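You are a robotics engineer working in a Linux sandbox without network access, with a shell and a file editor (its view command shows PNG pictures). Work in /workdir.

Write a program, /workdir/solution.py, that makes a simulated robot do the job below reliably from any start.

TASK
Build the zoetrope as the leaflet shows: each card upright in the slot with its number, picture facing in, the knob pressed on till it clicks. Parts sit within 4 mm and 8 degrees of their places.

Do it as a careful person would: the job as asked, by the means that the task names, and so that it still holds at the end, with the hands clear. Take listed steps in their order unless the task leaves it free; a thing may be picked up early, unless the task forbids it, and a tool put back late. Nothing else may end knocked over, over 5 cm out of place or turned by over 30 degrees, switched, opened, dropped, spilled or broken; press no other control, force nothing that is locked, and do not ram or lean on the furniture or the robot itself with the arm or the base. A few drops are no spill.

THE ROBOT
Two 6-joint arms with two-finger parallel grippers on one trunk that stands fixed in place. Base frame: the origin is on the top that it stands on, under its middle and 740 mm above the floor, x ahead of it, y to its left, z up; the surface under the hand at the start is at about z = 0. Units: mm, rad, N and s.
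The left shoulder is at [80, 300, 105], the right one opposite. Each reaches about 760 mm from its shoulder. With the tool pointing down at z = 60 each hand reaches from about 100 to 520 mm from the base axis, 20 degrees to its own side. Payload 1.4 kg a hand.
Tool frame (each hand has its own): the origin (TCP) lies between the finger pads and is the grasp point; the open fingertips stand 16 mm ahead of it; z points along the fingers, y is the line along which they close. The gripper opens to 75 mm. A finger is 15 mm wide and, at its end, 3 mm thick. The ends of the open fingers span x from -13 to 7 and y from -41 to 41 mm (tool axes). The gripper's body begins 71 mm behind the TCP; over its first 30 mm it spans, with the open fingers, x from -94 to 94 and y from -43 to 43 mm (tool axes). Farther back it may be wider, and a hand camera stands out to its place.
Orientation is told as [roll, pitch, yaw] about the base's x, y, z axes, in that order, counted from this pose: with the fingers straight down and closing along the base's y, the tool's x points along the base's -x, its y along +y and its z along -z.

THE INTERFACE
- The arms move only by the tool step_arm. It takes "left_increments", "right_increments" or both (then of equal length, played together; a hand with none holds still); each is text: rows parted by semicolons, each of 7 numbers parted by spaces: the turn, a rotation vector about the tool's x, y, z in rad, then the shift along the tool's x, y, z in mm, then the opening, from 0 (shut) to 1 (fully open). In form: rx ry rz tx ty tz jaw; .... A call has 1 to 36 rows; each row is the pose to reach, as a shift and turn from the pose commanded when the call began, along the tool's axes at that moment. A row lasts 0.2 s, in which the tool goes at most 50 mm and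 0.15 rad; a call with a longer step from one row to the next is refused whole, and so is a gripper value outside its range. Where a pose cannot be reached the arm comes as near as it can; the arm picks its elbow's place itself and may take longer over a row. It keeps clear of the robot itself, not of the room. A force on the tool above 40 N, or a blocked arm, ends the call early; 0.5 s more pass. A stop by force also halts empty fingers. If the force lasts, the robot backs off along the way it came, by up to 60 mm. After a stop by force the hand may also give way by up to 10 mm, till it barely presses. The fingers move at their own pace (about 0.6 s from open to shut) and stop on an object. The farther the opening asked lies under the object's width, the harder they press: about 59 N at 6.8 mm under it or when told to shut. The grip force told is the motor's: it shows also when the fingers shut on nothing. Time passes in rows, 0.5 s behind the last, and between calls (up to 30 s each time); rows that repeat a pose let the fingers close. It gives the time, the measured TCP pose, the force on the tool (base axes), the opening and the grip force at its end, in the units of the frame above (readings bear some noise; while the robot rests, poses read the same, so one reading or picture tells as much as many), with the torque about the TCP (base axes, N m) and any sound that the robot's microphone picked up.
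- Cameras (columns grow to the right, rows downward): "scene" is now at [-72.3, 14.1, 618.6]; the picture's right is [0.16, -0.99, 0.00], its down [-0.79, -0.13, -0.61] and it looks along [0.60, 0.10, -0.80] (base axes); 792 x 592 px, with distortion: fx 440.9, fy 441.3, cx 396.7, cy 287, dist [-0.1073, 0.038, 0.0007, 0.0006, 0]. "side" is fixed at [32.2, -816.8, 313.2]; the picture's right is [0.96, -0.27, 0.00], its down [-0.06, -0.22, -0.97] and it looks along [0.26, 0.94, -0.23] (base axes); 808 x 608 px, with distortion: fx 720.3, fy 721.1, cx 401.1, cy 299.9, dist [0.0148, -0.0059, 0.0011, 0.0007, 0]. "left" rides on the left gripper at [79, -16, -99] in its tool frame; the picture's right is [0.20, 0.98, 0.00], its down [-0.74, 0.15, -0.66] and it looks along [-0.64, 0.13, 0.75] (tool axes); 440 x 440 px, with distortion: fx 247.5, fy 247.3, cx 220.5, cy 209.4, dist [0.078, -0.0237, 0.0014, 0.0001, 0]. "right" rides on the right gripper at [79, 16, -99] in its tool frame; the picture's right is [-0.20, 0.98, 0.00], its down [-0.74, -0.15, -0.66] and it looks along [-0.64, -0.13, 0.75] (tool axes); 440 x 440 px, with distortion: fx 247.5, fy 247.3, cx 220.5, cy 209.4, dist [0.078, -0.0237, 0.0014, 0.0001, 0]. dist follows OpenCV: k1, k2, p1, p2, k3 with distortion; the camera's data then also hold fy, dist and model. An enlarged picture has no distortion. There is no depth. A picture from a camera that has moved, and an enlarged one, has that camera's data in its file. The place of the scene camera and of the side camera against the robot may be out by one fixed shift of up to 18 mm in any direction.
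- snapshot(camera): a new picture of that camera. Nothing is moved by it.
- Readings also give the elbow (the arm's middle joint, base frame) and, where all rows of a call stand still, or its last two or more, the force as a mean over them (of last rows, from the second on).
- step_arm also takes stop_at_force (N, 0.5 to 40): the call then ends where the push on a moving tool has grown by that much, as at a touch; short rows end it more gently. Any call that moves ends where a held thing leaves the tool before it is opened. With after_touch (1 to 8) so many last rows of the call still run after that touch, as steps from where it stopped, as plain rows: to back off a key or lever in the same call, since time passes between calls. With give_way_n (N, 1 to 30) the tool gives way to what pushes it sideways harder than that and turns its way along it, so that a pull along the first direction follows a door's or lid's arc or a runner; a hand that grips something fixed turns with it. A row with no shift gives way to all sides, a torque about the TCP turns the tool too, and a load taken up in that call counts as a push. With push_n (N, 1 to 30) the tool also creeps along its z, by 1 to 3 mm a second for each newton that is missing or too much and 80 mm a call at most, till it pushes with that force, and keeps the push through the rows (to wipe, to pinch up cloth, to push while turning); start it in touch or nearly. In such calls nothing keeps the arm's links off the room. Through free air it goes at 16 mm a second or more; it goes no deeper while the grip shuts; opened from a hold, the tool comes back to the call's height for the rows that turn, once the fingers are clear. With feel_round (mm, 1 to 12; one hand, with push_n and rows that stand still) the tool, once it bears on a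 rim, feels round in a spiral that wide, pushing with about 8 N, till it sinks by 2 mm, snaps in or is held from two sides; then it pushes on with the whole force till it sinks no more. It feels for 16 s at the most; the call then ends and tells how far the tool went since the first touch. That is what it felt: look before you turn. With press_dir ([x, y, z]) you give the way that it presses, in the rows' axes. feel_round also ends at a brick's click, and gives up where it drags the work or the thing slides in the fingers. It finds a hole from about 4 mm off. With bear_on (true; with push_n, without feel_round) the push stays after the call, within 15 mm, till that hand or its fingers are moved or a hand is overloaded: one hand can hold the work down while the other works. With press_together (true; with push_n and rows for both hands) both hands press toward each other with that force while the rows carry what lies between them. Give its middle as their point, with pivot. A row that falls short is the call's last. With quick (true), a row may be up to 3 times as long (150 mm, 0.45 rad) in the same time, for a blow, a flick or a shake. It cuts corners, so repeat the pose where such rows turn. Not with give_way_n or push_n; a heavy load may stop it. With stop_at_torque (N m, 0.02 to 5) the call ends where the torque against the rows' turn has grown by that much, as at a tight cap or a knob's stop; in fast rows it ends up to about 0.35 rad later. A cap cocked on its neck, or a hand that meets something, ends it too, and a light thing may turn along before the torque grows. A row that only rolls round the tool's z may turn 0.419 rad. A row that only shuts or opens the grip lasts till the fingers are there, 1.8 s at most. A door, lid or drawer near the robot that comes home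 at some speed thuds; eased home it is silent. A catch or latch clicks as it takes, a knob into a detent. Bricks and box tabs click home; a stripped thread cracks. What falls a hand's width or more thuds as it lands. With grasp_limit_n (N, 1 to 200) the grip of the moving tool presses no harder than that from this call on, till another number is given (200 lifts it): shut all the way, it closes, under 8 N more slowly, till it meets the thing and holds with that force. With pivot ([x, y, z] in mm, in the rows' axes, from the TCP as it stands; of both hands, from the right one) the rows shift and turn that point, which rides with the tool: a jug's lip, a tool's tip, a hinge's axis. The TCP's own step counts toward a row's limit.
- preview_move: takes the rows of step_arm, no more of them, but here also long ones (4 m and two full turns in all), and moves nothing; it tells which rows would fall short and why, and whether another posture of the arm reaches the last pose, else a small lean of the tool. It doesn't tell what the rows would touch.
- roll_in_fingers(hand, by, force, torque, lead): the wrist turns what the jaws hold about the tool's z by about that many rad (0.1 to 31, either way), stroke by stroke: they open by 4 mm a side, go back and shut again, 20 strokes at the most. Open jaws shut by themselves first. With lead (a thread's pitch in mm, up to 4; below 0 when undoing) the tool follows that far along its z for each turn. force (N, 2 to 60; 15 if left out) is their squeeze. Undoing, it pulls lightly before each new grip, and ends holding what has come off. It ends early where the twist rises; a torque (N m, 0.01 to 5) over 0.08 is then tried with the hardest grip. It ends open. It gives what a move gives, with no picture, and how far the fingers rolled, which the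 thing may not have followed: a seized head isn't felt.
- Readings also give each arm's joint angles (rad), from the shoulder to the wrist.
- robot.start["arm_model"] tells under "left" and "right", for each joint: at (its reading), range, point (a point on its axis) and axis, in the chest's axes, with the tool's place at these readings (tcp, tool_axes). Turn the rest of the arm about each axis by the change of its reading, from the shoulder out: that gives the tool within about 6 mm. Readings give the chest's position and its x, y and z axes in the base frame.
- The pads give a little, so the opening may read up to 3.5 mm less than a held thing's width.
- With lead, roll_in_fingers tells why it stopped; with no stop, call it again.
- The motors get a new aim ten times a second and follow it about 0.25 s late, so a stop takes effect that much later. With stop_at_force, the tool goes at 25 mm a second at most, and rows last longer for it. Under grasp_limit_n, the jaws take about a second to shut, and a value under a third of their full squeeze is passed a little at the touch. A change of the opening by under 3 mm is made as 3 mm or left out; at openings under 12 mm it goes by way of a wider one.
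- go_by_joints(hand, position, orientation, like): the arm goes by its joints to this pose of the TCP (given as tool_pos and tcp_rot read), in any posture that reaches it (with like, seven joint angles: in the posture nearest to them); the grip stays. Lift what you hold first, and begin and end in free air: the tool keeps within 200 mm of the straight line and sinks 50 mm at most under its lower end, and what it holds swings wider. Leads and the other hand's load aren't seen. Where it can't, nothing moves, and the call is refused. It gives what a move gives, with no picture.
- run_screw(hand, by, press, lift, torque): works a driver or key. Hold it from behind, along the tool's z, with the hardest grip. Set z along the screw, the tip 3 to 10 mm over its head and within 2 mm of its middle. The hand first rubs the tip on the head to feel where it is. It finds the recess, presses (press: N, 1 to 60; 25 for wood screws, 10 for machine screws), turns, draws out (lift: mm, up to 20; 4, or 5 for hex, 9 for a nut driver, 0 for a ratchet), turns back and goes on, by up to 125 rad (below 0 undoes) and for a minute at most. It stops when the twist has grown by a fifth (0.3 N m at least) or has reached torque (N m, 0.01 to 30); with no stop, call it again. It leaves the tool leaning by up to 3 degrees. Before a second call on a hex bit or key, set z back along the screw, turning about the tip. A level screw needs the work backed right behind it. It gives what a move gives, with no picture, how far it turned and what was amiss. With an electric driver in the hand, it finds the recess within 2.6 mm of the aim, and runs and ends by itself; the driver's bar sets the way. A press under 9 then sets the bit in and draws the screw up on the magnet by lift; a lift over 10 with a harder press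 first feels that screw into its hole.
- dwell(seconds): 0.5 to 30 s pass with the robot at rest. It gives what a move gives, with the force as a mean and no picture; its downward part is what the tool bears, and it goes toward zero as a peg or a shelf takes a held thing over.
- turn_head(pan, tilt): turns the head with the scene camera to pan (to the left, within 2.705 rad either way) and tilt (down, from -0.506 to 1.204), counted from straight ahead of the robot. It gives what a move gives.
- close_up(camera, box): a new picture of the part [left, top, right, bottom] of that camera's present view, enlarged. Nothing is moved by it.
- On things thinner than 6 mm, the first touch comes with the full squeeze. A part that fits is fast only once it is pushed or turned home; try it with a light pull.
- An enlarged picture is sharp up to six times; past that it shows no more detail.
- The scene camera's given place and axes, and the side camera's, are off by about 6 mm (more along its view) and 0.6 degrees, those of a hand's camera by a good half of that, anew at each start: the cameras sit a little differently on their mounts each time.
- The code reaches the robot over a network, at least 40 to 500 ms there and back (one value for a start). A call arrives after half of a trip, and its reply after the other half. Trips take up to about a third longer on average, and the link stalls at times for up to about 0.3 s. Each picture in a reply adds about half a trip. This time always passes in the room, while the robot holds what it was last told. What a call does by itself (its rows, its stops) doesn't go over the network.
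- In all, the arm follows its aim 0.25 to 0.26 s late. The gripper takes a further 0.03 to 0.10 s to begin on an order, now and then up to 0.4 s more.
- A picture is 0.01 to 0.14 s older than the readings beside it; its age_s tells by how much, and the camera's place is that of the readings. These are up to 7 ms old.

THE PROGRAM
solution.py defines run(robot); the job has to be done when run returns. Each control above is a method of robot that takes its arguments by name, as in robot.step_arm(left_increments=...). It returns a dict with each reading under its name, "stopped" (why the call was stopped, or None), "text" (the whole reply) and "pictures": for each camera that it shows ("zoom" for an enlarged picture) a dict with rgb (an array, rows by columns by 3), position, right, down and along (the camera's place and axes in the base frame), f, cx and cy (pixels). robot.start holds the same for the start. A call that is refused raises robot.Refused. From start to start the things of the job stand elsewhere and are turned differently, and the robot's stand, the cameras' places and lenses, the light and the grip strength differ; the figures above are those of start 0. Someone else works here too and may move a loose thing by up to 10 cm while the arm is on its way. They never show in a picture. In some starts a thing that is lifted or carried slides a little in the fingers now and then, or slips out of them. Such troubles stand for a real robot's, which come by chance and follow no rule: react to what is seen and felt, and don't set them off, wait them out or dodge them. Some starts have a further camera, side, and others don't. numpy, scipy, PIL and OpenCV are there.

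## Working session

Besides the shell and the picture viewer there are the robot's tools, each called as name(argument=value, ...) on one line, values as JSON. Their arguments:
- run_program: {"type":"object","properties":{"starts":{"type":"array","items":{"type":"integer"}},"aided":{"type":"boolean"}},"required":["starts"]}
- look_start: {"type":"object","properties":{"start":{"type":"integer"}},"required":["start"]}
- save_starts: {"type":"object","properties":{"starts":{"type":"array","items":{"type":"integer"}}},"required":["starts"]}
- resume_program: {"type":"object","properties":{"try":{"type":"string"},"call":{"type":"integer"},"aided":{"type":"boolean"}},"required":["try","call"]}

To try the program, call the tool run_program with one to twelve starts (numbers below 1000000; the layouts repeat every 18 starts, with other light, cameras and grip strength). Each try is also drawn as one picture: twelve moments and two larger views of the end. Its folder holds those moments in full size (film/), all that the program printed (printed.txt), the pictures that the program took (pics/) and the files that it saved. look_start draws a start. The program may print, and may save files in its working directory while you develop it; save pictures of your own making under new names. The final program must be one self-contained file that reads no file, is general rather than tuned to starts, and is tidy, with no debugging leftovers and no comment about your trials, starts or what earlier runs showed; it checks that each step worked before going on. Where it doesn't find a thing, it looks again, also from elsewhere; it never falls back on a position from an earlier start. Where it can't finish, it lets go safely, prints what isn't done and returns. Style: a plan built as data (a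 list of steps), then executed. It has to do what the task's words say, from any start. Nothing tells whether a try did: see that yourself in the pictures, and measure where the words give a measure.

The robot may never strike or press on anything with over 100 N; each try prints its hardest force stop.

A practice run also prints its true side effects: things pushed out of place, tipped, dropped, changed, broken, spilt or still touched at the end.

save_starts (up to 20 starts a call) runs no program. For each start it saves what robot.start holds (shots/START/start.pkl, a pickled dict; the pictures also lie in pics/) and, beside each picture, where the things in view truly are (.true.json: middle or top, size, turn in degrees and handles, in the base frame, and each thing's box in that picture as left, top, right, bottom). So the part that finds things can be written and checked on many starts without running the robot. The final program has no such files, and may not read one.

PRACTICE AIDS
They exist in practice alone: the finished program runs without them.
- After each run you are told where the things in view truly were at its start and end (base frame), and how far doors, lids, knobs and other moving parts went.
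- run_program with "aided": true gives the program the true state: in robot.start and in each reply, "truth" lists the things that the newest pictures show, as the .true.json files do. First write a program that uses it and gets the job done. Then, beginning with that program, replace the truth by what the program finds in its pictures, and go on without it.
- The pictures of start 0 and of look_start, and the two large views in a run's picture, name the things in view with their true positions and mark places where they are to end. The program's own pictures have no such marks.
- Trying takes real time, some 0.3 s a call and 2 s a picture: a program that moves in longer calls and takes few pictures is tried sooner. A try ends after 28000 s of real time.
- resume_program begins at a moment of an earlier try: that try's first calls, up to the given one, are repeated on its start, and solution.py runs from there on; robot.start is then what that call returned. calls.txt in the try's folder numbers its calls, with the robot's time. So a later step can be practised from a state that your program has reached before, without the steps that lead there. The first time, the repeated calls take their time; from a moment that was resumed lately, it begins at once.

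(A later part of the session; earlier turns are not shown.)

```bash
cd /workdir && cat src/h_plan.py; cat devlog.py
```

```text
# ---------------------------------------------------------------- choosing grasps

LEANS = np.radians([-30, -20, -10, 0, 10, 15, 20, 25, 30, 35, 40, 45, 55, 60, 65, 75, 90, 105, 120])
ROUND = [spun(k * math.pi / 12) for k in range(24)]
BACK = frame(None, -40 * EZ)


@dataclass
class Grasp:
    name: str
    side: str
    tool: np.ndarray            # the hand's frame in the part's
    goal: np.ndarray = None     # where the part is taken to
    cost: float = 0.0
    turned_over: bool = False
    presses: bool = False       # the fingers are shut and only bear on the part

    @property
    def width(self):
        return round(np.abs(self.tool[:2, 1]) @ (CARD_THICK, CARD_WIDTH), 1) if self.name in CARDS else PARTS[self.name].width

    @property
    def by_edges(self):
        return self.name in CARDS and self.width > 20

    @property
    def opening(self):
        return 0.0 if self.presses else self.width + (9 if self.by_edges else 15)


def cheapest(grasps):
    return min((grasp for grasp in grasps if grasp.cost < math.inf), key=lambda grasp: grasp.cost, default=None)


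def grip_frame(height, lean):
    R = tool_axes(0, lean)
    return frame(R, EZ * height - R @ PAD)


def any_grasps(name, side, pose):
    """Grasps of a fallen card. Those of its lower end cost less, since they leave its top free for the other hand."""
    for turn, angle, (height, way) in product(ROUND[6::12], np.radians(range(-90, 91, 15)), ((13, math.pi), (49, 0))):
        yield Grasp(name, side, turn @ grip_frame(height, way + angle), cost=height / 8)
    s = math.copysign(1, pose[2, 0])
    slope = math.atan2(s * pose[2, 1], s * pose[2, 0])
    rolls = {round(share * slope, 1) for share in (0, 0.5, 1) if abs(share * slope) < 0.7}
    for turn, lean, roll, height in product(ROUND[::12], np.radians(range(-72, 73, 12)), rolls, range(7, 56, 8)):
        tool = spun(roll) @ frame(rot(EY * s * math.pi / 2), EZ * height) @ turn @ grip_frame(0, lean)
        reach = CARD_THICK / 2 + CARD_WIDTH / 2 * abs(math.sin(roll)) + apply(grip_frame(0, lean), FINGERTIP)[:, 2].min()
        cost = 3 + 8 * lean ** 2 + 5 * roll ** 2 + abs(height - 15) / 10 + 3 * (height > 25)
        yield Grasp(name, side, frame(None, -s * reach * spun(roll)[:3, 0]) @ tool, cost=cost)


def presses_on(name, side, pose):
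    """Ways to bear with the fingertips on the upper face of a fallen card."""
    for turn, (lean, aside) in product(ROUND[::2], ((0, 0), (0.3, 0), (-0.3, 0), (-0.6, 0), (0, 0.5), (0, -0.5))):
        R = turn[:3, :3] @ rot(EX * aside) @ tool_axes(0, lean)
        tip = min(FINGERTIP @ R.T, key=lambda corner: corner[2]) if lean else R @ FINGERTIP.mean(0)
        for point in block([math.copysign(CARD_THICK / 2, pose[2, 0])], (-10, 0, 10), (8, 20, 31, 42, 54)):
            cost = 5 * (lean ** 2 + aside ** 2) + abs(point[1]) / 6 + abs(point[2] - CARD_HEIGHT / 2) / 15
            yield Grasp(name, side, inv(pose) @ frame(R, apply(pose, point) - tip), cost=cost, presses=True)


def free_length(name, tool):
    """How far over a held part's foot the spindle may reach without meeting the hand."""
    heights = np.arange(0, 150, 2.0)
    X = apply(inv(tool), np.outer(heights, EZ))
    return heights[np.min([solid.distance(X) for solid in hand_shape(PARTS[name].width).solids], 0) < 6].min(initial=150)


class Planner(Finder):
    """Chooses hands, grasps and places to put things."""

    def __init__(self, robot):
        super().__init__(robot)
        self.failed_grasps = []

    def slot(self, name):
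        return self.at("disc") @ SLOTS[name]

    def spindle_over(self, point):
        """How far the spindle reaches over a point; nothing unless the point is on its axis."""
        x, y, z = apply(inv(self.at("stand")), point)
        return max(SPINDLE_TIP - z, 0.0) if math.hypot(x, y) < 12 else 0.0

    def strain(self, side, T, width, cloud):
        """How awkward a pose is for a hand; infinite where it can't be taken."""
        q = self.belief.joints_for(side, T)
        if joint_margin(q) < 0.05 or q[2] < 0.6:
            return math.inf
        bodies = self.arm_bodies(side, q, width)[:4]
        rooms = (gap(bodies, cloud, 20) - 1, self.own_room(side, q, width) / 4, self.headroom(bodies[1:]) / 3 - 2)
        if min(rooms) <= 0 or self.headroom(bodies[:1]) < -1.2:
            return math.inf
        posture = 0.15 / joint_margin(q) + 0.3 / (q[2] - 0.5) + 0.6 * q[4] ** 2 + 0.3 * q[5] ** 2
        return posture + sum(3 / room for room in rooms) + 0.5 * max(0.7 - self.headroom(bodies[:1], 5), 0)

    def rater(self, but=()):
        """A function for the strain of a grasp with its part at a pose and on the way down to it; it remembers its answers."""
        cloud, known = self.obstacles(("board", *but)), {}

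        def rate(grasp, pose, rise):
            T = pose @ grasp.tool
            key = (grasp.side, rise, (T[:3].round(2) + 0.0).tobytes())
            if key not in known:
                known[key] = self.strain(grasp.side, raised(T, rise), grasp.opening, cloud)
                if known[key] < math.inf:
                    known[key] += self.strain(grasp.side, T, grasp.opening, cloud)
            return known[key]
        return rate

    def cost_to_take(self, grasp, pose, rate):
        T = pose @ grasp.tool
        if T[2, 2] > -0.6:
            return math.inf
        failed = [F for side, F in self.failed_grasps if side == grasp.side and math.dist(T[:3, 3], F[:3, 3]) < 40]
        return grasp.cost + rate(grasp, pose, 40) + 25 * T[2, 1] ** 2 * (not grasp.presses) + sum(2 + 3 * (stride(T, F) < 60) for F in failed)

    def best_goal(self, grasp, goals, rate):
        """The cost of the easiest of a held part's allowed end poses, and that pose."""
        spindle = self.spindle_over(goals[0][:3, 3])
        drop = max(4.0, spindle - free_length(grasp.name, grasp.tool)) if spindle else 0.0
        rise = round(spindle - drop + 20) if spindle else 35
        return min(((rate(grasp, raised(goal, drop), rise) + drop / 15, goal) for goal in goals), key=lambda option: option[0])

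    def choose(self, name, goals, start=None, rate=None):
        """The best grasp by which a part gets to one of the goals, or None. A held part has only its present grasp."""
        part, grasps, ends = PARTS[name], [], {}
        rate = rate or self.rater([name])
        if self.holder(name):
            grasp = Grasp(name, self.holder(name), inv(self.belief.place[name]))
            grasp.cost, grasp.goal = self.best_goal(grasp, goals, rate)
            return cheapest([grasp])
        start = self.at(name) if start is None else start
        for side, over, lean, turn in product(self.empty_hands(), {False, part.reversible}, LEANS, ROUND[6::12] if name in CARDS else ROUND):
            grasp = Grasp(name, side, turn @ grip_frame(part.grip, lean), cost=2 * lean ** 2, turned_over=over)
            grasp.cost = self.cost_to_take(grasp, start @ other_way_up(name) if over else start, rate)
            if grasp.cost < math.inf:
                key = (side, lean) if len(goals) == len(ROUND) else len(ends)
                if key not in ends:
                    cost, goal = self.best_goal(grasp, goals, rate)
                    ends[key] = (cost, goal @ turn)
                grasps.append(replace(grasp, cost=grasp.cost + ends[key][0], goal=ends[key][1] @ inv(turn)))
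        return cheapest(grasps)

    def choose_any(self, name):
        """The best grasp of a fallen card, to be handed on."""
        rate, pose = self.rater([name]), self.at(name)
        grasps = (grasp for side in self.empty_hands() for grasp in any_grasps(name, side, pose))
        return cheapest(replace(grasp, cost=self.cost_to_take(grasp, pose, rate), goal=raised(pose, 60)) for grasp in grasps)

    def choose_drag(self, name):
        """How to draw a fallen card more into the open with the fingertips, or None."""
        pose, rate = self.at(name), self.rater([name])
        corners, cloud = apply(pose, ANY_CARD.solids[0].corners), self.obstacles([name, "board"])
        shadow, ground = Solid([(x, y, z) for x, y, _ in corners for z in (-999, 999)]), corners[:, 2].min()
        cloud = cloud[(shadow.distance(cloud) < 130) & (cloud[:, 2] > ground + 3)]
        low = cloud[cloud[:, 2] < ground + 14]

        def room(shift):
            way = [shadow.distance(low - share * shift).min(initial=2) for share in np.linspace(0, 1, 12)]
            return (shadow.distance(cloud - shift) - 0.3 * (cloud[:, 2] - ground)).min(initial=25) + 3 * (min(way) - way[0])

        presses = (grasp for side in self.empty_hands() for grasp in presses_on(name, side, pose))
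        presses = sorted((replace(grasp, cost=self.cost_to_take(grasp, pose, rate)) for grasp in presses), key=lambda grasp: grasp.cost)
        shifts = np.vstack([circle(far, 0, 24) for far in (25, 45, 65)])
        for shift in sorted(shifts, key=lambda shift: norm(shift) / 20 - room(shift))[:16]:
            way = [frame(None, share * shift) @ pose for share in (0.25, 0.5, 0.75, 1)]
            grasp = cheapest(replace(g, cost=g.cost + max(rate(g, T, 0) for T in way), goal=way[-1]) for g in presses[:40])
            if grasp and grasp.cost < 30:
                return grasp
        return None

    def turnings(self, name):
        """For each way that the disc may be turned: a card's slot (as a list of goals), the card's pose, and the rater of grasps."""
        now, cases = self.belief.place["disc"], []
        for turn in ROUND:
            self.belief.place["disc"] = now @ turn
            cases.append(([self.slot(name)], self.at(name), self.rater([name])))
        self.belief.place["disc"] = now
        return cases

    def meeting(self, name):
        """How the other hand takes a held card so that it can bring it to its slot; the grasp's goal is where the hands meet."""
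        giver, rate, turnings = self.holder(name), self.rater([name]), self.turnings(name)
        given, taker = Grasp(name, giver, inv(self.belief.place[name])), other(giver)
        fingers, takes, options = points_of((given.tool, shape) for shape in (hand_shape(given.opening), self.arms[giver].camera)), [], []
        for turn, lean in product(ROUND[6::12], LEANS):
            take = Grasp(name, taker, turn @ grip_frame(PARTS[name].grip, lean))
            apart = gap([(take.tool, hand_shape(take.opening)), (take.tool, self.arms[taker].camera)], fingers)
            if apart > 8:
                takes.append(replace(take, cost=min(self.best_goal(take, goals, onward)[0] for goals, _, onward in turnings) + 30 / apart))
        takes = sorted(takes, key=lambda take: take.cost)[:6]
        for point in block((230, 320), (-160, 0, 160), (170, 260)):
            risk = point[2] / 100 + 3 * (math.dist(point[:2], self.at("stand")[:2, 3]) < 150)
            for swing, lean, roll in product((-0.5, 0, 0.5), (0, 0.5, 1, 1.5), (-1.6, -0.8, 0, 0.8, 1.6)):
                pose = frame(tool_axes(bearing(point - FOOT[giver]) + swing, lean) @ rot(EZ * roll), point) @ inv(given.tool)
                options += [replace(take, cost=take.cost + risk + rate(given, pose, 0) + rate(take, pose, 0), goal=pose)
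                            for take in takes if joint_margin(self.belief.joints_for(taker, pose @ take.tool @ BACK)) > 0.15]
        for take in sorted((take for take in options if take.cost < math.inf), key=lambda take: take.cost):
            first, second = (self.arm_bodies(g.side, self.belief.joints_for(g.side, take.goal @ g.tool)) for g in (given, take))
            if min(gap(first[2:], points_of(second)), gap(second[2:], points_of(first))) > 35:
                return take
        return None

    def free_spots(self, name):
        """Some level places with room about them, in easy reach."""
        radius, X = PARTS[name].shape.radius, apply(self.at("board"), block(range(-240, 160, 20), range(-400, 401, 20), [0]))
        X = X[self.floor(X, radius + 15) == self.floor(X, -radius - 15)] * (1, 1, 0)
        room = cKDTree(self.obstacles([name, "board"])[:, :2]).query(X[:, :2])[0] - radius
        reach = np.min([np.linalg.norm((X - foot)[:, :2], axis=1) for foot in FOOT.values()], 0)
        cost = 0.6 * np.abs(reach - 290) + 0.1 * np.linalg.norm(X - self.at(name)[:3, 3], axis=1) - np.minimum(room, 90)
        spots = []
        for k in np.argsort(cost):
            if len(spots) < 4 and room[k] > 20 and all(math.dist(X[k], spot) > 90 for spot in spots):
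                spots.append(X[k])
        return spots

    def lying_at(self, name, spot, R=np.eye(3)):
        """The poses of a part that lies at a spot in an attitude, turned any way."""
        return [self.lay(name, turn[:3, :3] @ R, spot, spot + 1000 * EZ) for turn in ROUND]

    def detour(self, name, goals):
        """A grasp that takes a part to a free spot, upright if it can be, from where it can be taken to a goal."""
        spots = self.free_spots(name)
        for spot in spots:
            grasp = self.choose(name, self.lying_at(name, spot))
            if grasp and self.choose(name, goals, grasp.goal):
                return grasp
        for spot in spots:
            grasps = filter(None, (self.choose(name, [T]) for T in self.lying_at(name, spot, self.at(name)[:3, :3])[::2]))
            options = [(grasp.cost + onward.cost, grasp) for grasp in grasps for onward in [self.choose(name, goals, grasp.goal)] if onward]
            if options:
                return min(options, key=lambda option: option[0])[1]
        return None

    def watch_from(self, side, point, busy):
        """Puts a hand where its camera sees a point from beside the other hand, and is clear of its `busy` poses."""
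        worker = other(side)
        postures = [q for q in (self.belief.joints_for(worker, T) for T in busy) if q is not None]
        postures += [(a + b) / 2 for a, b in zip(postures, postures[1:])]
        arm = points_of(body for q in (None, *postures) for body in self.arm_bodies(worker, q))
        cloud, mount = self.obstacles(["board"]), self.belief.place[side + " camera"]
        own_view = bearing(point - apply(busy[-1], self.belief.place[worker + " camera"][:3, 3]))

        def cost(T):
            strain, sight = self.strain(side, T, FULL_OPENING, cloud), point - apply(T, mount[:3, 3])
            if strain == math.inf or not 0.95 < unit(sight) @ (T @ mount)[:3, 2]:
                return math.inf
            apart = gap(self.arm_bodies(side, self.belief.joints_for(side, T))[:4], arm, 100)
            angle = abs(wrap(bearing(sight) - own_view, math.pi))
            return strain / 2 + (100 / max(apart, 1)) ** 2 + 2 * (angle - 1.15) ** 2 + norm(sight) / 200 - 2 * unit(sight)[2]

        outward = bearing(point - FOOT[side])
        poses = [self.viewpoint(side, point, outward + turn, dip, far)
                 for turn, dip, far in product((-0.6, -0.3, 0, 0.3, 0.6), (0.35, 0.55), (290, 350, 420))]
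        best = min(poses, key=cost)
        if cost(best) > 14:
            self.park(side)
        elif cost(self.at(side)) > cost(best) + 0.8 or math.dist(self.at(side + " camera")[:3, 3], point) < 260:
            self.travel(side, best, FULL_OPENING)


import os, pickle, time, traceback
np.set_printoptions(precision=1, suppress=True, linewidth=220)
LOG = open('log.txt', 'a'); CALLS = [0]; T0 = time.time(); os.makedirs('dbg', exist_ok=True); TRUTH = []
def log(*a): LOG.write(' '.join(map(str, ('%3d' % CALLS[0], *a))) + '\n'); LOG.flush()
_print = print
def print(*a): _print(str(a[0])[:110]); log('PRINT', *a)
def show(T): return '%s r%s' % (T[:3, 3], np.degrees(rotvec(T[:3, :3])))
class Counted:
    def __init__(s, r): s.__dict__['r'] = r
    def __getattr__(s, k):
        v = getattr(s.r, k)
        if k in ('start', 'Refused'): return v
        def f(**kw):
            CALLS[0] += 1
            if os.path.exists('/workdir/STOP') or os.path.exists('STOP'): raise SystemError('stopped by hand')
            try: out = v(**kw)
            except s.r.Refused as e:
                log('REFUSED', k, e); raise
            if out.get('truth'): TRUTH[:] = out['truth']
            if out.get('stopped'): log('STOPPED', out['stopped'])
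            known = ('left_', 'right_', 'left joints', 'right joints', 'chest', 'head pan', 'time_s', 'truth')
            extra = [l for l in out.get('text', '').split('\n') if l.strip() and not l.startswith(known)]
            if extra and k not in ('snapshot', 'close_up'): log('TEXT', ' | '.join(extra)[:400], [key for key in out if not key.startswith(known)])
            return out
        return f
def wrapm(cls, name):
    old = getattr(cls, name)
    def deco(f): setattr(cls, name, lambda s, *a, **k: f(old, s, *a, **k))
    return deco
@wrapm(Rig, 'drive')
def _(old, s, side, path, *a, **k):
    q0 = s.belief.joints[side]; t = time.time(); t0 = s.reply['time_s']; P = lambda q: forward(side, q)[:3, 3]
    old(s, side, path, *a, **k)
    log(' drive', side, 'by', P(path[-1]) - P(q0), 'short', P(path[-1]) - P(s.belief.joints[side]), 'dq', (path[-1] - s.belief.joints[side]) * 1000, 'F', s.reply[side + '_ft_force'], 'w', s.arms[side].width, '%.1fs' % (time.time() - t))
DROPS = {}
@wrapm(Rig, 'travel')
def _(old, s, side, T, *a, **k):
    arm = s.arms[side]
    if arm.held not in DROPS: return old(s, side, T, *a, **k)
    share = DROPS.pop(arm.held); send = s.send; count = [0]
    def dropping(side, poses, **o):
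        k0 = int(share * (len(poses) - 4)); log('DROPPING', arm.held, k0, len(poses))
        def row(T):
            count[0] += 1; arm.jaw = arm.width + 8 if k0 < count[0] <= k0 + 2 else 0; return Arm.row(arm, T)
        arm.row = row
        try: send(side, poses + [poses[-1]] * 3, **o)
        finally: del arm.row; arm.jaw = 0
    s.send = dropping
    try: old(s, side, T, *a, **k)
    finally: del s.send
@wrapm(Finder, 'look_closer')
def _(old, s, name):
    old(s, name); report('CLOSER', s, name)
def report(tag, s, name):
    T = s.at(name); c = apply(T, PARTS[name].shape.middle)
    tr = min(TRUTH, key=lambda t: math.dist(t['centre'], c), default=None)
    log(tag, name, c, 'tilt %.0f yaw %.0f' % (math.degrees(tilt(T)), math.degrees(bearing(T[:3, 0]))), *((tr['name'], c - tr['centre'], tr['tilt'], tr['yaw']) if tr and math.dist(tr['centre'], c) < 25 else ()))
@wrapm(Rig, 'grip')
def _(old, s, side, jaw, **k):
    old(s, side, jaw, **k); log(' grip', side, jaw, '->', s.arms[side].width, s.reply[side + '_grasp_force'])
@wrapm(Eyes, 'picture')
def _(old, s, *a, **k):
    v = old(s, *a, **k); v.n = CALLS[0]; v.dbg = v.rgb[..., ::-1].copy(); cv2.imwrite('dbg/%03d.jpg' % v.n, v.dbg)
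    pickle.dump((dict(rgb=cv2.imencode('.jpg', v.rgb, [1, 97, cv2.IMWRITE_JPEG_SAMPLING_FACTOR, cv2.IMWRITE_JPEG_SAMPLING_FACTOR_444])[1], f=v.f[0], fy=v.f[1], cx=v.c[0], cy=v.c[1]), v.camera, state_of(s)), open('dbg/%03d.pkl' % v.n, 'wb'))
    return v
def state_of(s):
    b = s.belief
    return dict(belief=dict(parent=dict(b.parent), place=dict(b.place), rows=dict(b.rows), joints=dict(b.joints), offsets={k: v.copy() for k, v in b.offsets.items()}, P=b.P.copy()),
                arms={k: {n: v for n, v in vars(a).items() if n != 'camera'} for k, a in s.arms.items()}, shapes=list(b.shape), calls=CALLS[0],
                rest={k: v for k, v in vars(s).items() if k not in ('robot', 'belief', 'arms', 'at', 'reply')})
def shape_named(n):
    return PARTS[n].shape if n in PARTS else dict(board=BOARD, holder=HOLDER, peg=PEG, leaflet=LEAFLET).get(n.split()[0])
def restore(s, st):
    vars(s.belief).update(st['belief']); vars(s).update(st.get('rest', {}))
    for k, a in st['arms'].items(): vars(s.arms[k]).update(a)
    s.belief.shape = {n: shape_named(n) for n in st['shapes'] if shape_named(n)}
@wrapm(Eyes, 'match')
def _(old, s, view, name, shape, *a, **k):
    t = time.time(); out = old(s, view, name, shape, *a, **k); m = out[0]; tag = '  see' + ('+' if a or k else '')
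    if m is None: log(tag, view.camera, name, 'nothing')
    else:
        R = s.at(name)[:3, :3]
        log(tag, view.camera, name, 'score %.2f/%.2f n %d sur %.1f' % (m.score, m.closure, m.count, m.surprise), 'step', R @ m.step[3:], np.degrees(R @ m.step[:3]), '%.2fs' % (time.time() - t))
        if hasattr(view, 'dbg'):
            e = shape.outline(inv(m.M)[:3, 3]); uv = image_edges(view, m.M, *e[:3])[1][s.visibility(view.camera, name, shape)(m.M, e[0])]
            for p in uv[view.shows(uv)]: cv2.circle(view.dbg, tuple(np.round(p * 8).astype(int)), 6, (0, 255, 0) if m.score > .36 else (255, 0, 0), -1, cv2.LINE_AA, 3)
            cv2.imwrite('dbg/%03d.jpg' % view.n, view.dbg)
    return out
@wrapm(Builder, 'misfit')
def _(old, s, name, goal):
    T = inv(goal) @ s.at(name)
    log(' rel', name, show(T if name in CARDS else T @ spun(-bearing(T[:3, 0]))), '%.2f' % s.belief.deviation('disc' if name in CARDS else 'stand', name)); return old(s, name, goal)
@wrapm(Handler, 'pick')
def _(old, s, name, g):
    if g: log('PICK', name, g.side, 'edges' * bool(g.by_edges), 'cost %.1f lean %.0f' % (g.cost, math.degrees(math.pi - tilt(g.tool))), 'at', s.at(name)[:3, 3], 'q', s.belief.joints_for(g.side, s.at(name) @ (other_way_up(name) if g.turned_over else np.eye(4)) @ g.tool), 'to', g.goal[:3, 3], s.belief.joints_for(g.side, g.goal @ g.tool))
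    old(s, name, g); log(' in hand', show(g.tool @ s.belief.place[name]))
@wrapm(Handler, 'drag')
def _(old, s, g):
    log('DRAG', g.name, g.side, 'cost %.1f' % g.cost, 'at', apply(g.tool, FINGERTIP.mean(0)), 'by', (g.goal - s.at(g.name))[:3, 3], 'tool z', (s.at(g.name) @ g.tool)[:3, 2]); old(s, g)
@wrapm(Builder, 'skew')
def _(old, s, name):
    v = old(s, name); log(' skew' if v < 0.8 else 'SKEW', name, '%.2f' % v, show(inv(SLOTS[name]) @ s.belief.place[name])); return v
@wrapm(Planner, 'meeting')
def _(old, s, name):
    t = time.process_time(); g = old(s, name); log('MEET', name, g and (g.side, round(g.cost, 1), show(g.goal)), '%.0fs' % (time.process_time() - t)); return g
@wrapm(Builder, 'turn_disc')
def _(old, s, a): log('TURN', round(math.degrees(a))); old(s, a)
@wrapm(Finder, 'settle')
def _(old, s, find):
    old(s, find); name = find.name; report('REFOUND' if name in s.last_seen else 'FOUND', s, name)
def save(rig, tag): pickle.dump(state_of(rig), open(f'state_{tag}.pkl', 'wb')); log('SAVED', tag, 'real %.0f sim %.0f cpu %.0f' % (time.time() - T0, rig.reply['time_s'], time.process_time()))
RESUME, FIRST, LAST = None, 0, 99
_carry_out, _run = carry_out, run
def carry_out(b, step):
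    if step not in PLAN: return _carry_out(b, step)
    k = PLAN.index(step)
    if k == 0 and RESUME:
        st = pickle.load(open(RESUME, 'rb')); restore(b, st); b.read(b.robot.start); CALLS[0] = st.get('calls', 0)
    if not FIRST <= k <= LAST: return True
    ok = _carry_out(b, step); save(b, k); return ok
def run(robot):
    TRUTH.extend(robot.start.get('truth') or [])
    try: _run(Counted(robot)); log('END')
    except Exception: log('CRASH', traceback.format_exc())
```

```bash
cd /workdir && sed -n 1,330p src/i_job.py
```

```text
# ---------------------------------------------------------------- taking and putting down

GRIP_FORCE, LIGHT_GRIP = 40, 8


class Handler(Planner):
    """Picks parts up and lets them go, and gets back to a safe state after trouble."""

    def lose(self, name, why):
        side = self.holder(name)
        if side:
            self.arms[side].held = None
            self.belief.attach(name, "board")
        self.belief.shape.pop(name, None)
        self.last_seen[name] = self.at(name)[:3, 3]
        raise Trouble(f"the {name} {why}")

    def miss(self, name, why):
        """Gives up on a part's place, unless it is in a hand, where `recover` checks on it."""
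        if self.holder(name):
            raise Trouble(f"the {name} {why}")
        self.lose(name, why)

    def rise(self, side, height, **options):
        """Lifts a hand, and at least far enough for it and its load to be off the spindle."""
        held = self.arms[side].held
        spindle = self.spindle_over(self.at(held)[:3, 3] if held else apply(self.at(side), PAD))
        self.line(side, raised(self.at(side), max(height, spindle + 14)), **options)

    def stand_by(self, side, busy):
        self.watch_from(other(side), apply(self.at("stand"), EZ * 110), busy)

    def reach_round(self, grasp, seen_by):
        """Brings the open fingers round a part, by sight. False if the part isn't there."""
        name, side, fingers = grasp.name, grasp.side, hand_shape(grasp.opening)
        _, across, ahead = (self.at(name) @ grasp.tool)[:3, :3].T
        away = -ahead if self.holder(name) else unit(EZ - across[2] * across)

        def over(height):
            T = self.at(name) @ grasp.tool
            return frame(None, away * (height + np.clip(0.7 - self.headroom([(T, fingers)]), 0, 2.5))) @ T

        pads = apply(over(0), PAD)
        body = apply(self.at(name), np.vstack([circle(PARTS[name].width / 2, z) for z in (0, PARTS[name].height)]))
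        clear = max(((body - pads) @ away).max(), self.spindle_over(pads)) + 11
        self.travel(side, over(clear + 18), grasp.opening)
        idle = max(self.reply[side + "_ft_force"][2], 0)
        for stage in range(5):
            if name not in self.look(side, *seen_by, frame_by=None if "disc" in seen_by else apply(self.at(name), PARTS[name].shape.cloud)):
                return False
            miss = (np.abs(apply(inv(self.at(side)) @ over(0), PAD) - PAD) / (2.0, 1.5, 3.0 if grasp.width == CARD_THICK else 1.3)).max()
            last = stage == 4 or self.reply[side + "_ft_force"][2] > idle + 9
            if miss < 1 + 1.5 * last:
                return True
            if last or self.headroom([(over(0), fingers)]) < -1:
                raise Trouble(f"the fingers don't get round the {name} that way")
            if stage:
                self.line(side, over(0), pace=12 if miss > 5 else 5, free=False)
            elif self.belief.deviation(side, name) < 2.5:
                self.line(side, over(clear), over(0), pace=14, free=False)
            else:
                self.line(side, over(clear), pace=14)

    def reach_for(self, grasp):
        name = grasp.name
        if not self.reach_round(grasp, ["disc", name] if self.belief.parent[name] == "disc" else [name, "board"]):
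            self.miss(name, "is not where it was")

    def take(self, grasp):
        """Shuts a hand on a part."""
        name, side, belief = grasp.name, grasp.side, self.belief
        self.reach_for(grasp)
        if grasp.by_edges:
            self.line(side, raised(self.at(name) @ grasp.tool, -2), pace=3, free=False, rest=2)
        self.grip(side, 0, grasp_limit_n=LIGHT_GRIP if grasp.by_edges else GRIP_FORCE)
        if abs(self.arms[side].width + 1.2 - grasp.width) > min(3, grasp.width / 2):
            self.miss(name, "was missed")
        giver, self.arms[side].held = self.holder(name), name
        belief.attach(name, side)
        belief.loosen(name, doubt_of(0.04, 1.0) * (6 if grasp.by_edges else 1))
        if giver:
            self.open_hand(giver)

    def pick(self, name, grasp):
        if not grasp:
            self.last_seen[name] = self.at(name)[:3, 3]
            raise Trouble(f"the {name} lies where no hand can take it")
        side = grasp.side
        if grasp.turned_over:
            self.belief.shift(name, other_way_up(name))
        self.failed_grasps.append((side, self.at(name) @ grasp.tool))
        self.stand_by(side, [raised(T, rise) @ grasp.tool for T, rise in ((self.at(name), 0), (self.at(name), 60), (grasp.goal, 100), (grasp.goal, 0))])
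        self.take(grasp)
        low = self.at(side)
        self.rise(side, 30, pace=14, free=False, rest=0)
        self.check_hold(side)
        if grasp.width != CARD_THICK and not self.look(side, name):
            self.line(side, raised(low, 2), pace=10, free=False)
            self.lose(name, "doesn't show in the fingers")
        self.failed_grasps.pop()

    def drag(self, grasp):
        """Draws a fallen card along under the fingertips; where it ends has to be seen afresh."""
        name, side = grasp.name, grasp.side
        shift = (grasp.goal - self.at(name))[:3, 3]
        self.failed_grasps.append((side, self.at(name) @ grasp.tool))
        self.park(other(side))
        self.reach_for(grasp)
        start = raised(self.at(name) @ grasp.tool, -4)
        sink = apply(self.at(name) @ grasp.tool, FINGERTIP)[:, 2].min() - apply(self.at(name), ANY_CARD.cloud)[:, 2].min() - CARD_THICK
        self.last_seen[name] = self.at(name)[:3, 3] + shift
        self.line(side, start, frame(None, shift - min(sink, 7) * EZ) @ start, pace=4, free=False)
        self.rise(side, 45, pace=14, free=False)

    def hand_over(self, name):
        """Passes a card to the other hand, which takes it by its top. If that can't be, it is laid in the open to be taken anew."""
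        giver, grasp = self.holder(name), self.meeting(name)
        if not grasp:
            return self.set_aside(giver)
        self.park(grasp.side)
        self.travel(giver, self.hand_for(giver, grasp.goal))
        self.belief.loosen(name, self.slippage(name))
        for camera in (giver, "scene"):
            self.look(camera, name)
        self.take(grasp)
        self.line(giver, self.at(giver) @ BACK, pace=14, free=False)
        self.check_hold(grasp.side)
        self.park(giver)

    def check_hold(self, side):
        name = self.arms[side].held
        if self.arms[side].width < min(PARTS[name].width - 2, 12):
            self.lose(name, "is not in the fingers")

    def hand_for(self, side, goal):
        return goal @ inv(self.belief.place[self.arms[side].held])

    def carry(self, side, *goals, **options):
        self.line(side, *(self.hand_for(side, goal) for goal in goals), **options)

    def open_hand(self, side):
        self.arms[side].held = None
        self.grip(side, min(self.arms[side].width + 13, FULL_OPENING))

    def let_go(self, side, parent, T, doubt):
        self.belief.put(self.arms[side].held, parent, T, doubt)
        self.open_hand(side)
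        self.rise(side, 30, pace=20, rest=1, free=False)

    def put_down(self, side, goal):
        name = self.arms[side].held
        self.travel(side, self.hand_for(side, raised(goal, 28)))
        self.check_hold(side)
        self.sight(self.take_bearings(side), name, 0.5)
        self.look("scene", name)
        self.carry(side, raised(goal, 14), raised(goal, -1 - min(self.belief.deviation("board", name), 4)), pace=7, free=False)
        self.let_go(side, "board", inv(self.at("board")) @ goal, doubt_of(0.03, 4))
        if not self.look(side, name):
            self.lose(name, "didn't stay where it was put")

    def set_aside(self, side):
        """Puts a held part down on a free spot, in the way that it rests best."""
        name = self.arms[side].held
        hanging = DOWN @ self.belief.place[name][:3, :3]
        resting = [rot(EY * s * math.pi / 2) for s in (-1, 1)] if name in CARDS else [np.eye(3)]
        for R, spot in product((*resting, hanging), self.free_spots(name)):
            grasp = self.choose(name, self.lying_at(name, spot, R))
            if grasp:
                return self.put_down(side, grasp.goal)
        raise Trouble(f"there is no room to put the {name} down")

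    def fetch(self, name, goals):
        """Gets a part into a hand in a way that suits one of the goals, and gives that grasp."""
        for _ in range(4):
            if name in self.last_seen:
                self.find(name)
            grasp = self.choose(name, goals)
            if grasp:
                if not self.holder(name):
                    self.pick(name, grasp)
                return grasp
            if self.holder(name):
                self.set_aside(self.holder(name))
            else:
                grasp = self.detour(name, goals)
                self.pick(name, grasp)
                self.put_down(grasp.side, grasp.goal)
        raise Trouble(f"the {name} won't lie so that it can be taken")

    def recover(self):
        """Opens empty fingers and draws back a hand that is among the things, so that a step can begin again."""
        for side in sorted(SIDES, key=lambda side: bool(self.arms[side].held)):
            arm = self.arms[side]
            with suppress(Trouble):
                if arm.held:
                    self.check_hold(side)
            with suppress(Trouble, self.robot.Refused):
                if not arm.held and arm.jaw == 0:
                    self.open_hand(side)
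                self.ease_off(side)
                if math.dist(*(self.at(hand)[:3, 3] for hand in SIDES)) < 80:
                    self.line(side, self.at(side) @ BACK, pace=14, free=False)
                elif self.room(side, self.belief.joints[side], self.obstacles([arm.held]), arm.width) < 25:
                    self.rise(side, 35, pace=14, free=False)
            with suppress(self.robot.Refused):
                if not arm.in_step:
                    self.take_aim(side)

    def free_hands(self):
        for side in SIDES:
            if self.arms[side].held:
                self.set_aside(side)

    def withdraw(self):
        for side in sorted(SIDES, key=lambda side: -self.at(side)[2, 3]):
            with suppress(Trouble):
                self.park(side)
        for side in SIDES:
            self.park(side)


# ---------------------------------------------------------------- the steps

MOUTH = DISC_TOP - SLOT_FLOOR
IN_SLOT, ON_SEAT = doubt_of((0.04, 0.04, 0.02), (0.3, 1.2, 1.0)), doubt_of((0.01, 0.01, 0.05), (0.3, 0.3, 2.5))


class Builder(Handler):
    """The steps of the job. Each checks its result, and can be run again after trouble."""

    def __init__(self, robot):
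        super().__init__(robot)
        self.disturbed = set()

    def wake(self):
        """Clears the view, and finds how each hand's camera sits by its own fingers."""
        for side, arm in self.arms.items():
            self.take_aim(side, 40)
            for jaw in (FULL_OPENING, 16):
                if jaw != arm.jaw:
                    self.park(side, jaw=jaw)
                self.sight(self.picture(side, apply(self.at(side), hand_shape(arm.width).rows[:, :3]), 10), side, 0.45)

    def calibrate(self):
        """Ties each arm to the board by a look at the stand."""
        point = apply(self.at("stand"), EZ * 110)
        for side in SIDES:
            cloud = points_of(self.things(["board"]) + self.arm_bodies(other(side)))
            poses = [self.viewpoint(side, point, bearing(point - FOOT[side]), dip, far) for dip in (0.45, 0.6) for far in (330, 400, 470)]
            self.travel(side, min(poses, key=lambda T: self.strain(side, T, FULL_OPENING, cloud) + max(130 - T[2, 3], 0)), FULL_OPENING)
            if "stand" not in self.look(side, "stand", "board"):
                raise Trouble(f"the {side} camera doesn't see the stand")

    def find_parts(self):
        chart = self.chart("scene")
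        for name in ("disc", "ring", "collar", "sleeve", "knob", "washer"):
            if name not in self.belief.shape:
                self.find(name, chart)
                chart = self.chart("scene") if PARTS[name].patch > 50 else chart

    def misfit(self, name, goal):
        """How far a part's foot is off a goal, in the goal's axes."""
        return (inv(goal) @ self.at(name))[:3, 3]

    def fell_into_place(self, name, parent, T, doubt):
        """Whether a part that went missing over its place is seen in it."""
        if name not in self.last_seen or math.dist(self.last_seen[name][:2], (self.at(parent) @ T)[:2, 3]) > 10:
            return False
        self.belief.put(name, parent, T, doubt, PARTS[name].shape)
        for camera in CAMERAS:
            view = self.view_of(camera, parent, name)
            if self.sight(view, parent) and self.sight(view, name, 0.65):
                del self.last_seen[name]
                return True
        del self.belief.shape[name]
        return False

    # The parts on the spindle

    def on_spindle(self, turn, height):
        return self.at("stand") @ raised(spun(turn), height)

    def seat_of(self, name):
        return raised(spun(bearing(self.belief.between("stand", name)[0][:3, 0])), PARTS[name].seat)

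    def gauge(self, name, side, wide=False):
        """Where a part's foot is against the stand's, seen from two or three sides."""
        X = apply(self.at(name), PARTS[name].shape.cloud)
        X = np.vstack([X, apply(self.at("stand"), np.outer((0 if PARTS[name].patch > 50 else 90, SPINDLE_TIP), EZ))])
        below, seen = STACK[:STACK.index(name)][2:], []
        for camera in (side, other(side), "scene"):
            if name not in seen or self.belief.deviation("stand", name) > 0.45 + 0.5 * wide:
                seen += self.look(camera, "stand", *below, name, frame_by=None if wide else X)
        if name not in seen:
            self.miss(name, "is not to be seen at the spindle")
        return self.misfit(name, self.at("stand"))

    def lower_onto_spindle(self, name):
        """Fetches a part and takes it down the spindle as far as the hand has room. Gives that hand."""
        part = PARTS[name]
        spokes = bearing(self.belief.place["disc"][:3, 0]) + np.arange(3) * part.period
        turns = spokes if name == "ring" else [bearing(turn[:3, 0]) for turn in ROUND]
        grasp = self.fetch(name, [self.on_spindle(turn, part.seat) for turn in turns])
        side, turn, entry = grasp.side, bearing((inv(self.at("stand")) @ grasp.goal)[:3, 0]), SPINDLE_TIP - part.recess
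        self.travel(side, self.hand_for(side, self.on_spindle(turn, SPINDLE_TIP + 20)))
        self.stand_by(side, [self.hand_for(side, grasp.goal)])
        self.check_hold(side)
        self.belief.loosen(name, doubt_of(0.02, 0.5))
        self.gauge(name, side, wide=True)
        for attempt in range(5):
            for _ in range(4):
                self.carry(side, self.on_spindle(turn, entry + 3), pace=7, rest=2)
                if norm(self.gauge(name, side)[:2]) < 1.0:
                    break
            inside = max(entry - 10, part.seat + 3)
            self.carry(side, self.on_spindle(turn, inside), pace=3.5, free=False, rest=1 + 2 * bool(attempt), press=min(attempt, 2) * 1.5)
            if self.gauge(name, side)[2] < max(entry - 5, inside + 3):
                break
        else:
            raise Trouble(f"the {name} doesn't go on the spindle")
        low = max(part.seat + 3, SPINDLE_TIP - free_length(name, inv(self.belief.place[name])))
        if inside - low > 45:
            self.carry(side, self.on_spindle(turn, low + 25), pace=14, free=False, rest=1)
            self.gauge(name, side)
        self.carry(side, self.on_spindle(turn, low), pace=8, free=False)
        return side

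    def check_seat(self, name, side):
```

```bash
cd /workdir && sed -n 331,600p src/i_job.py; cat off.py ed.py build.sh lg.sh seg.sh
```

```text
        if abs(self.gauge(name, side, wide=True)[2] - PARTS[name].seat) > 2.5:
            raise Trouble(f"the {name} is not down on its seat")

    def thread(self, name):
        side = min(SIDES, key=lambda side: math.dist(self.at(side)[:3, 3], self.at(name)[:3, 3]))
        if not self.fell_into_place(name, "stand", self.seat_of(name), ON_SEAT):
            side = self.lower_onto_spindle(name)
            self.let_go(side, "stand", self.seat_of(name), ON_SEAT)
        self.check_seat(name, side)

    def clicked(self):
        return "snap" in self.heard or "click" in self.heard

    def press_on(self, name):
        if self.clicked() and self.belief.parent[name] == "stand":
            return
        self.heard = ""
        self.fell_into_place(name, "stand", raised(self.seat_of(name), 3), ON_SEAT)
        side = self.lower_onto_spindle(name)
        home = self.belief.joints_for(side, raised(self.at(side), PARTS[name].seat - self.misfit(name, self.at("stand"))[2]))
        with suppress(Trouble):
            for press in np.arange(2, 15, 1.5):
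                if not self.clicked() and norm(self.reply[side + "_ft_force"]) < 33:
                    self.drive(side, [home], free=False, press=press, start=home)
        with suppress(Trouble):
            self.drive(side, [home], free=False, start=home)
        self.let_go(side, "stand", self.seat_of(name), ON_SEAT)
        self.check_seat(name, side)
        if not self.clicked():
            raise Trouble(f"the {name} didn't click")

    # The cards

    def cards_in_disc(self):
        return [name for name in CARDS if self.belief.parent[name] == "disc" and name not in self.last_seen]

    def turn_disc(self, angle):
        """Turns the disc by its hub."""
        for _ in range(6):
            if abs(angle) < 0.14:
                return
            stroke, rate = angle / math.ceil(abs(angle) / 2.2), self.rater([arm.held for arm in self.arms.values()])
            grasps = [Grasp("disc", side, turn @ grip_frame(30, lean)) for side, lean, turn in product(self.empty_hands(), LEANS[3:12], ROUND)]
            for stroke in (stroke, stroke / 2, stroke / 4):
                grasp = cheapest(replace(g, cost=sum(rate(g, self.at("disc") @ spun(a), 95) for a in (0, stroke))) for g in grasps)
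                if grasp and grasp.cost < 14:
                    break
            if not grasp:
                break
            side, tool = grasp.side, grasp.tool
            self.stand_by(side, [self.at("disc") @ spun(a) @ tool for a in (0, stroke, stroke / 2)])
            if not self.reach_round(grasp, ["disc", "sleeve"]):
                break
            self.grip(side, 0, grasp_limit_n=15)
            start = self.belief.place["disc"]
            self.line(side, *(self.at("disc") @ spun(a) @ tool for a in np.linspace(0, stroke, 12)[1:]), pace=38, free=False, rest=2)
            self.grip(side, grasp.opening)
            self.belief.shift("disc", spun(stroke), doubt_of((0.003, 0.003, 0.06), 0))
            self.look(side, "disc", "sleeve")
            self.line(side, raised(self.at("disc") @ tool, 85), pace=25, rest=1, free=False)
            self.look(side, "disc", "sleeve")
            angle = wrap(angle - bearing((inv(start) @ self.belief.place["disc"])[:3, 0]))
        raise Trouble("the disc can't be turned")

    def bring_slot_round(self, name):
        """Turns the disc, unless a card goes in easily as it stands, so that it and the next few do. False if no turn helps."""
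        count, grasp = len(ROUND), self.choose(name, [self.slot(name)])
        if grasp and grasp.cost < 8:
            return True
        grasps = [self.choose(name, *case) for case in self.turnings(name)]
        costs = np.array([grasp.cost if grasp else math.inf for grasp in grasps])
        easy = costs < costs.min() + 2.0
        if easy.any() and costs[0] > costs.min() + 3.5:
            def run_of(k):
                following = [(k - 2 * step) % count for step in range(min(4, len(CARDS) - CARDS.index(name)))]
                return np.cumprod(easy[following]).sum() - 0.02 * np.minimum(costs[following], 20).sum() - 0.02 * min(k, count - k)
            self.turn_disc(wrap(max(range(count), key=run_of) * 2 * math.pi / count))
        return easy.any()

    def fetch_card(self, name):
        """Gets a card into a hand by its top, and its slot within that hand's reach."""
        for _ in range(8):
            if name in self.last_seen:
                self.find(name)
            held = self.holder(name) and Grasp(name, self.holder(name), inv(self.belief.place[name]))
            if not (held and (held.by_edges or apply(held.tool, PAD)[2] < 35)) and self.bring_slot_round(name):
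                break
            if held:
                self.hand_over(name)
                continue
            grasp = self.choose_any(name)
            drag = (not grasp or grasp.cost > 17) and self.choose_drag(name)
            if drag:
                self.drag(drag)
            else:
                self.pick(name, grasp)
        else:
            raise Trouble(f"the {name} can't be got hold of")
        grasp = self.choose(name, [self.slot(name)])
        if not grasp:
            raise Trouble(f"the slot of the {name} is out of reach")
        if self.holder(name):
            self.stand_by(grasp.side, [raised(grasp.goal, rise) @ grasp.tool for rise in (100, 0)])
        else:
            self.pick(name, grasp)
        return grasp.side

    def see_cards(self, names, spin, least_facing=0.2):
        """Looks at the disc and some cards with every camera, those that face a card first. Gives the cards that are plainly missing."""
        self.belief.loosen("disc", doubt_of((0.002, 0.002, spin), 0))
        views = [self.view_of(camera, "disc", *names) for camera in CAMERAS]
        views, missing = [view for view in views if self.sight(view, "disc")], []
        for name in names:
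            worth = {view: self.facing(view.camera, name) * self.in_view(view, name) ** 2 for view in views}
            useful, fit = [view for view in views if self.facing(view.camera, name) >= least_facing], 0.0
            for view in sorted(useful, key=worth.get, reverse=True):
                fit = max(fit, self.sight(view, name, 0.45, may_have_moved=fit < 0.7))
            if not fit and any(self.in_view(view, name) > 0.6 for view in useful):
                missing.append(name)
        return missing

    def insert(self, name):
        self.disturbed |= {card for card in CARDS if math.dist(SLOTS[card][:3, 3], SLOTS[name][:3, 3]) < 2.5 * CARD_WIDTH}
        side, belief = self.fetch_card(name), self.belief

        def near(out, up):
            return self.slot(name) @ frame(None, (out, 0, up))

        def gauge(spin):
            self.check_hold(side)
            belief.loosen(name, 0.05 * self.slippage(name))
            self.see_cards([name], spin)
            return self.misfit(name, self.slot(name))

        self.travel(side, self.hand_for(side, near(24, MOUTH + 20)))
        self.stand_by(side, [self.hand_for(side, near(0, 0))])
        self.check_hold(side)
        belief.loosen(name, self.slippage(name))
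        if self.see_cards([name], 0.02, 0):
            raise Trouble(f"the {name} is not to be seen at its slot")
        way = [near(7, MOUTH + 4)]
        for _ in range(3):
            for _ in range(4):
                self.carry(side, *way, near(0, MOUTH + 2.5), pace=7, rest=2)
                way, off = [], gauge(0.01)
                if norm(off[:2]) > 4.5:
                    raise Trouble(f"the {name} is not over its slot")
                if (np.abs(off[:2]) < (1.2, 0.9)).all():
                    break
            self.carry(side, near(0, 0.5), pace=2.5, free=False, rest=1)
            height = gauge(0.04)[2]
            if 4 < height < MOUTH - 2:
                self.carry(side, near(0, 0.5), pace=2.5, free=False, rest=3, press=1)
                height = gauge(0.04)[2]
            if height < 4:
                return self.let_go(side, "disc", SLOTS[name], IN_SLOT)
            way = [raised(self.at(name), 3)]
        raise Trouble(f"the {name} doesn't go into its slot")

    def skew(self, name):
        """How far a card in the disc is from standing right, as a share of what will pass."""
        corners = block([0], (-CARD_WIDTH / 2, CARD_WIDTH / 2), (0, CARD_HEIGHT))
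        return np.abs((apply(inv(SLOTS[name]) @ self.belief.place[name], corners) - corners) / (6.0, 3.4, 3.0)).max()

    def suspects(self, names):
        """Those of some cards that seem askew in their slots, and those that seem to be gone."""
        for name in names:
            self.belief.put(name, "disc", SLOTS[name], IN_SLOT)
        missing = self.see_cards(names, 0.03) if names else []
        return [name for name in names if self.skew(name) > 1], missing

    def askew_cards(self):
        """Looks at the cards that a hand has been near, and from close by at any that seem wrong. Gives those that are askew."""
        askew, missing = self.suspects([name for name in self.cards_in_disc() if name in self.disturbed])
        self.disturbed = {*askew, *missing}
        for name in askew + missing:
            self.go_to_see(name)
            askew, missing = self.suspects([name])
            if missing:
                self.lose(name, "is not in its slot")
            if not askew:
                self.disturbed.remove(name)
        return sorted(self.disturbed)

    def room_over_slot(self, name):
        others = [apply(self.belief.place[card], PARTS[card].shape.cloud) for card in self.cards_in_disc() if card != name]
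        return min((gap([(SLOTS[name], PARTS[name].shape)], cloud, 1.0) for cloud in others), default=1.0)

    def stand_cards(self, *names):
        """Stands some cards in their slots, and stands up again any that are pushed askew."""
        for _ in range(len(names) + 4):
            for name in names:
                self.fell_into_place(name, "disc", SLOTS[name], IN_SLOT)
            wrong = self.askew_cards() + [name for name in names if name not in self.cards_in_disc()]
            if not wrong:
                return
            self.insert(max(wrong, key=lambda name: (self.room_over_slot(name), bool(self.holder(name)))))
        raise Trouble("the cards don't stay upright")

    def check_cards(self):
        self.disturbed = set(CARDS)
        self.stand_cards(*CARDS)

    def check_whole(self):
        self.disturbed = set(CARDS)
        wrong = self.askew_cards()
        wrong += [name for name in ("disc", "ring", "knob") if abs(self.gauge(name, "left", wide=True)[2] - PARTS[name].seat) > 3]
        if wrong:
            raise Trouble(f"out of place: {', '.join(wrong)}")


# ---------------------------------------------------------------- the plan

@dataclass(frozen=True)
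class Step:
    aim: str
    action: callable
    arguments: tuple = ()
    attempts: int = 8
    made_up_later: bool = False


PLAN = [
    Step("clear the view and check the hands' cameras", Builder.wake),
    Step("find the stand and the board", Builder.find_board),
    Step("find and read the cards", Builder.find_cards),
    Step("find the other parts", Builder.find_parts),
    Step("look at the stand with each hand", Builder.calibrate),
    *(Step(f"put the {name} on the spindle", Builder.thread, (name,)) for name in ("collar", "disc", "sleeve")),
    *(Step(f"stand {name} in its slot", Builder.stand_cards, (name,), attempts=5, made_up_later=True) for name in CARDS),
    Step("see that all the cards stand in their slots", Builder.check_cards),
    *(Step(f"put the {name} on the spindle", Builder.thread, (name,)) for name in ("ring", "washer")),
    Step("press the knob on till it clicks", Builder.press_on, ("knob",)),
    Step("check the finished zoetrope", Builder.check_whole, attempts=2),
]
LET_GO = Step("put down what the hands hold", Builder.free_hands, attempts=4)
WITHDRAW = Step("take the hands clear", Builder.withdraw, attempts=4)


def carry_out(builder, step):
    for _ in range(step.attempts):
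        try:
            step.action(builder, *step.arguments)
            return True
        except (Trouble, builder.robot.Refused) as trouble:
            print(f"{step.aim}: {trouble}")
            builder.recover()
    return False


def run(robot):
    builder = Builder(robot)
    for k, step in enumerate(PLAN):
        if not carry_out(builder, step):
            carry_out(builder, LET_GO)
            if not step.made_up_later:
                print("Not done: " + "; ".join(step.aim for step in PLAN[k:]))
                break
    carry_out(builder, WITHDRAW)
# offline harness: exec final.py + helpers to rebuild a Builder from a dbg pickle
import os, sys, pickle, time, glob, json
exec(open('/workdir/final.py').read())
np.set_printoptions(precision=1, suppress=True, linewidth=220)
def shape_named(n):
    return PARTS[n].shape if n in PARTS else dict(board=BOARD, holder=HOLDER, peg=PEG, leaflet=LEAFLET).get(n.split()[0])
def show(T): return '%s r%s' % (T[:3, 3], np.degrees(rotvec(T[:3, :3])))
def from_state(st):
    s = Builder.__new__(Builder); s.belief = Belief(); s.arms = {k: Arm(k) for k in SIDES}; s.at = s.belief.at
    vars(s.belief).update(st['belief']); vars(s).update(st.get('rest', {}))
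    for k, a in st['arms'].items(): vars(s.arms[k]).update(a)
    s.belief.shape = {n: shape_named(n) for n in st['shapes'] if shape_named(n)}
    return s
def load(run, n):
    pic, cam, st = pickle.load(open('/workdir/runs/%s/dbg/%03d.pkl' % (run, n), 'rb'))
    pic = dict(pic, rgb=cv2.imdecode(pic['rgb'], 1))
    return from_state(st), View(pic, cam)
def draw(s, view, name, M, shape=None, img=None, col=(0, 255, 0)):
    shape = shape or s.belief.shape[name]
    img = view.rgb[..., ::-1].copy() if img is None else img
    e = shape.outline(inv(M)[:3, 3]); uv = image_edges(view, M, *e[:3])[1][s.visibility(view.camera, name, shape)(M, e[0])]
    for p in uv[view.shows(uv)]: cv2.circle(img, tuple(np.round(p * 8).astype(int)), 6, col, -1, cv2.LINE_AA, 3)
    return img
def sheet(imgs, cols, w, out):
    imgs = [cv2.resize(i, (w, int(w * i.shape[0] / i.shape[1])), interpolation=cv2.INTER_AREA) for i in imgs]
    h = max(i.shape[0] for i in imgs); rows = -(-len(imgs) // cols); S = np.zeros((rows * h, cols * w, 3), np.uint8)
    for k, i in enumerate(imgs): S[k // cols * h:k // cols * h + i.shape[0], k % cols * w:k % cols * w + w] = i
    cv2.imwrite(out, S)
def sub(f, a, b):
    f = '/workdir/' + (f if '.' in f else 'src/' + f + '.py')
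    s = open(f).read(); assert s.count(a) == 1, (f, a, s.count(a)); open(f, 'w').write(s.replace(a, b))
def between(f, a, z, b):
    """replaces from the start of a up to (not including) z"""
    f = '/workdir/' + (f if '.' in f else 'src/' + f + '.py')
    s = open(f).read(); assert s.count(a) == 1, (f, a, s.count(a)); i = s.index(a); j = s.index(z, i + len(a)) if z else len(s)
    open(f, 'w').write(s[:i] + b + s[j:])
#!/bin/bash
# usage: build.sh [python line appended]
cd /workdir; cat src/a_kin.py src/b_view.py src/c_fit.py src/d_kit.py src/e_belief.py src/f_rig.py src/g_eyes.py src/g_find.py src/h_plan.py src/i_job.py > final.py
if [ "$1" = final ]; then cp final.py solution.py; else (cat final.py devlog.py; echo "$1") > solution.py; fi
python3 -c "exec(open('final.py').read())"
python3 lint.py
#!/bin/bash
# short log of runs
for d in "$@"; do echo "== $d"; grep -v "  see\| drive \| grip \| FOUND card\| skew\| rel \| in hand\|TEXT stops so far[^|]*$" $d/log.txt | cut -c1-${W:-170}; done
#!/bin/bash
# seg.sh run from to : condensed log segment
awk -v a=$2 -v b=$3 '$1>=a && $1<=b' runs/$1/log.txt | grep -v "see+ .* disc\|${X:-zzzz}" | sed 's/ dq \[[^]]*\]//; s/ [0-9.]*s$//; s/  */ /g; s/\[ /[/g; s/ \]/]/g; s/score //; s/step //' | cut -c1-150
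```

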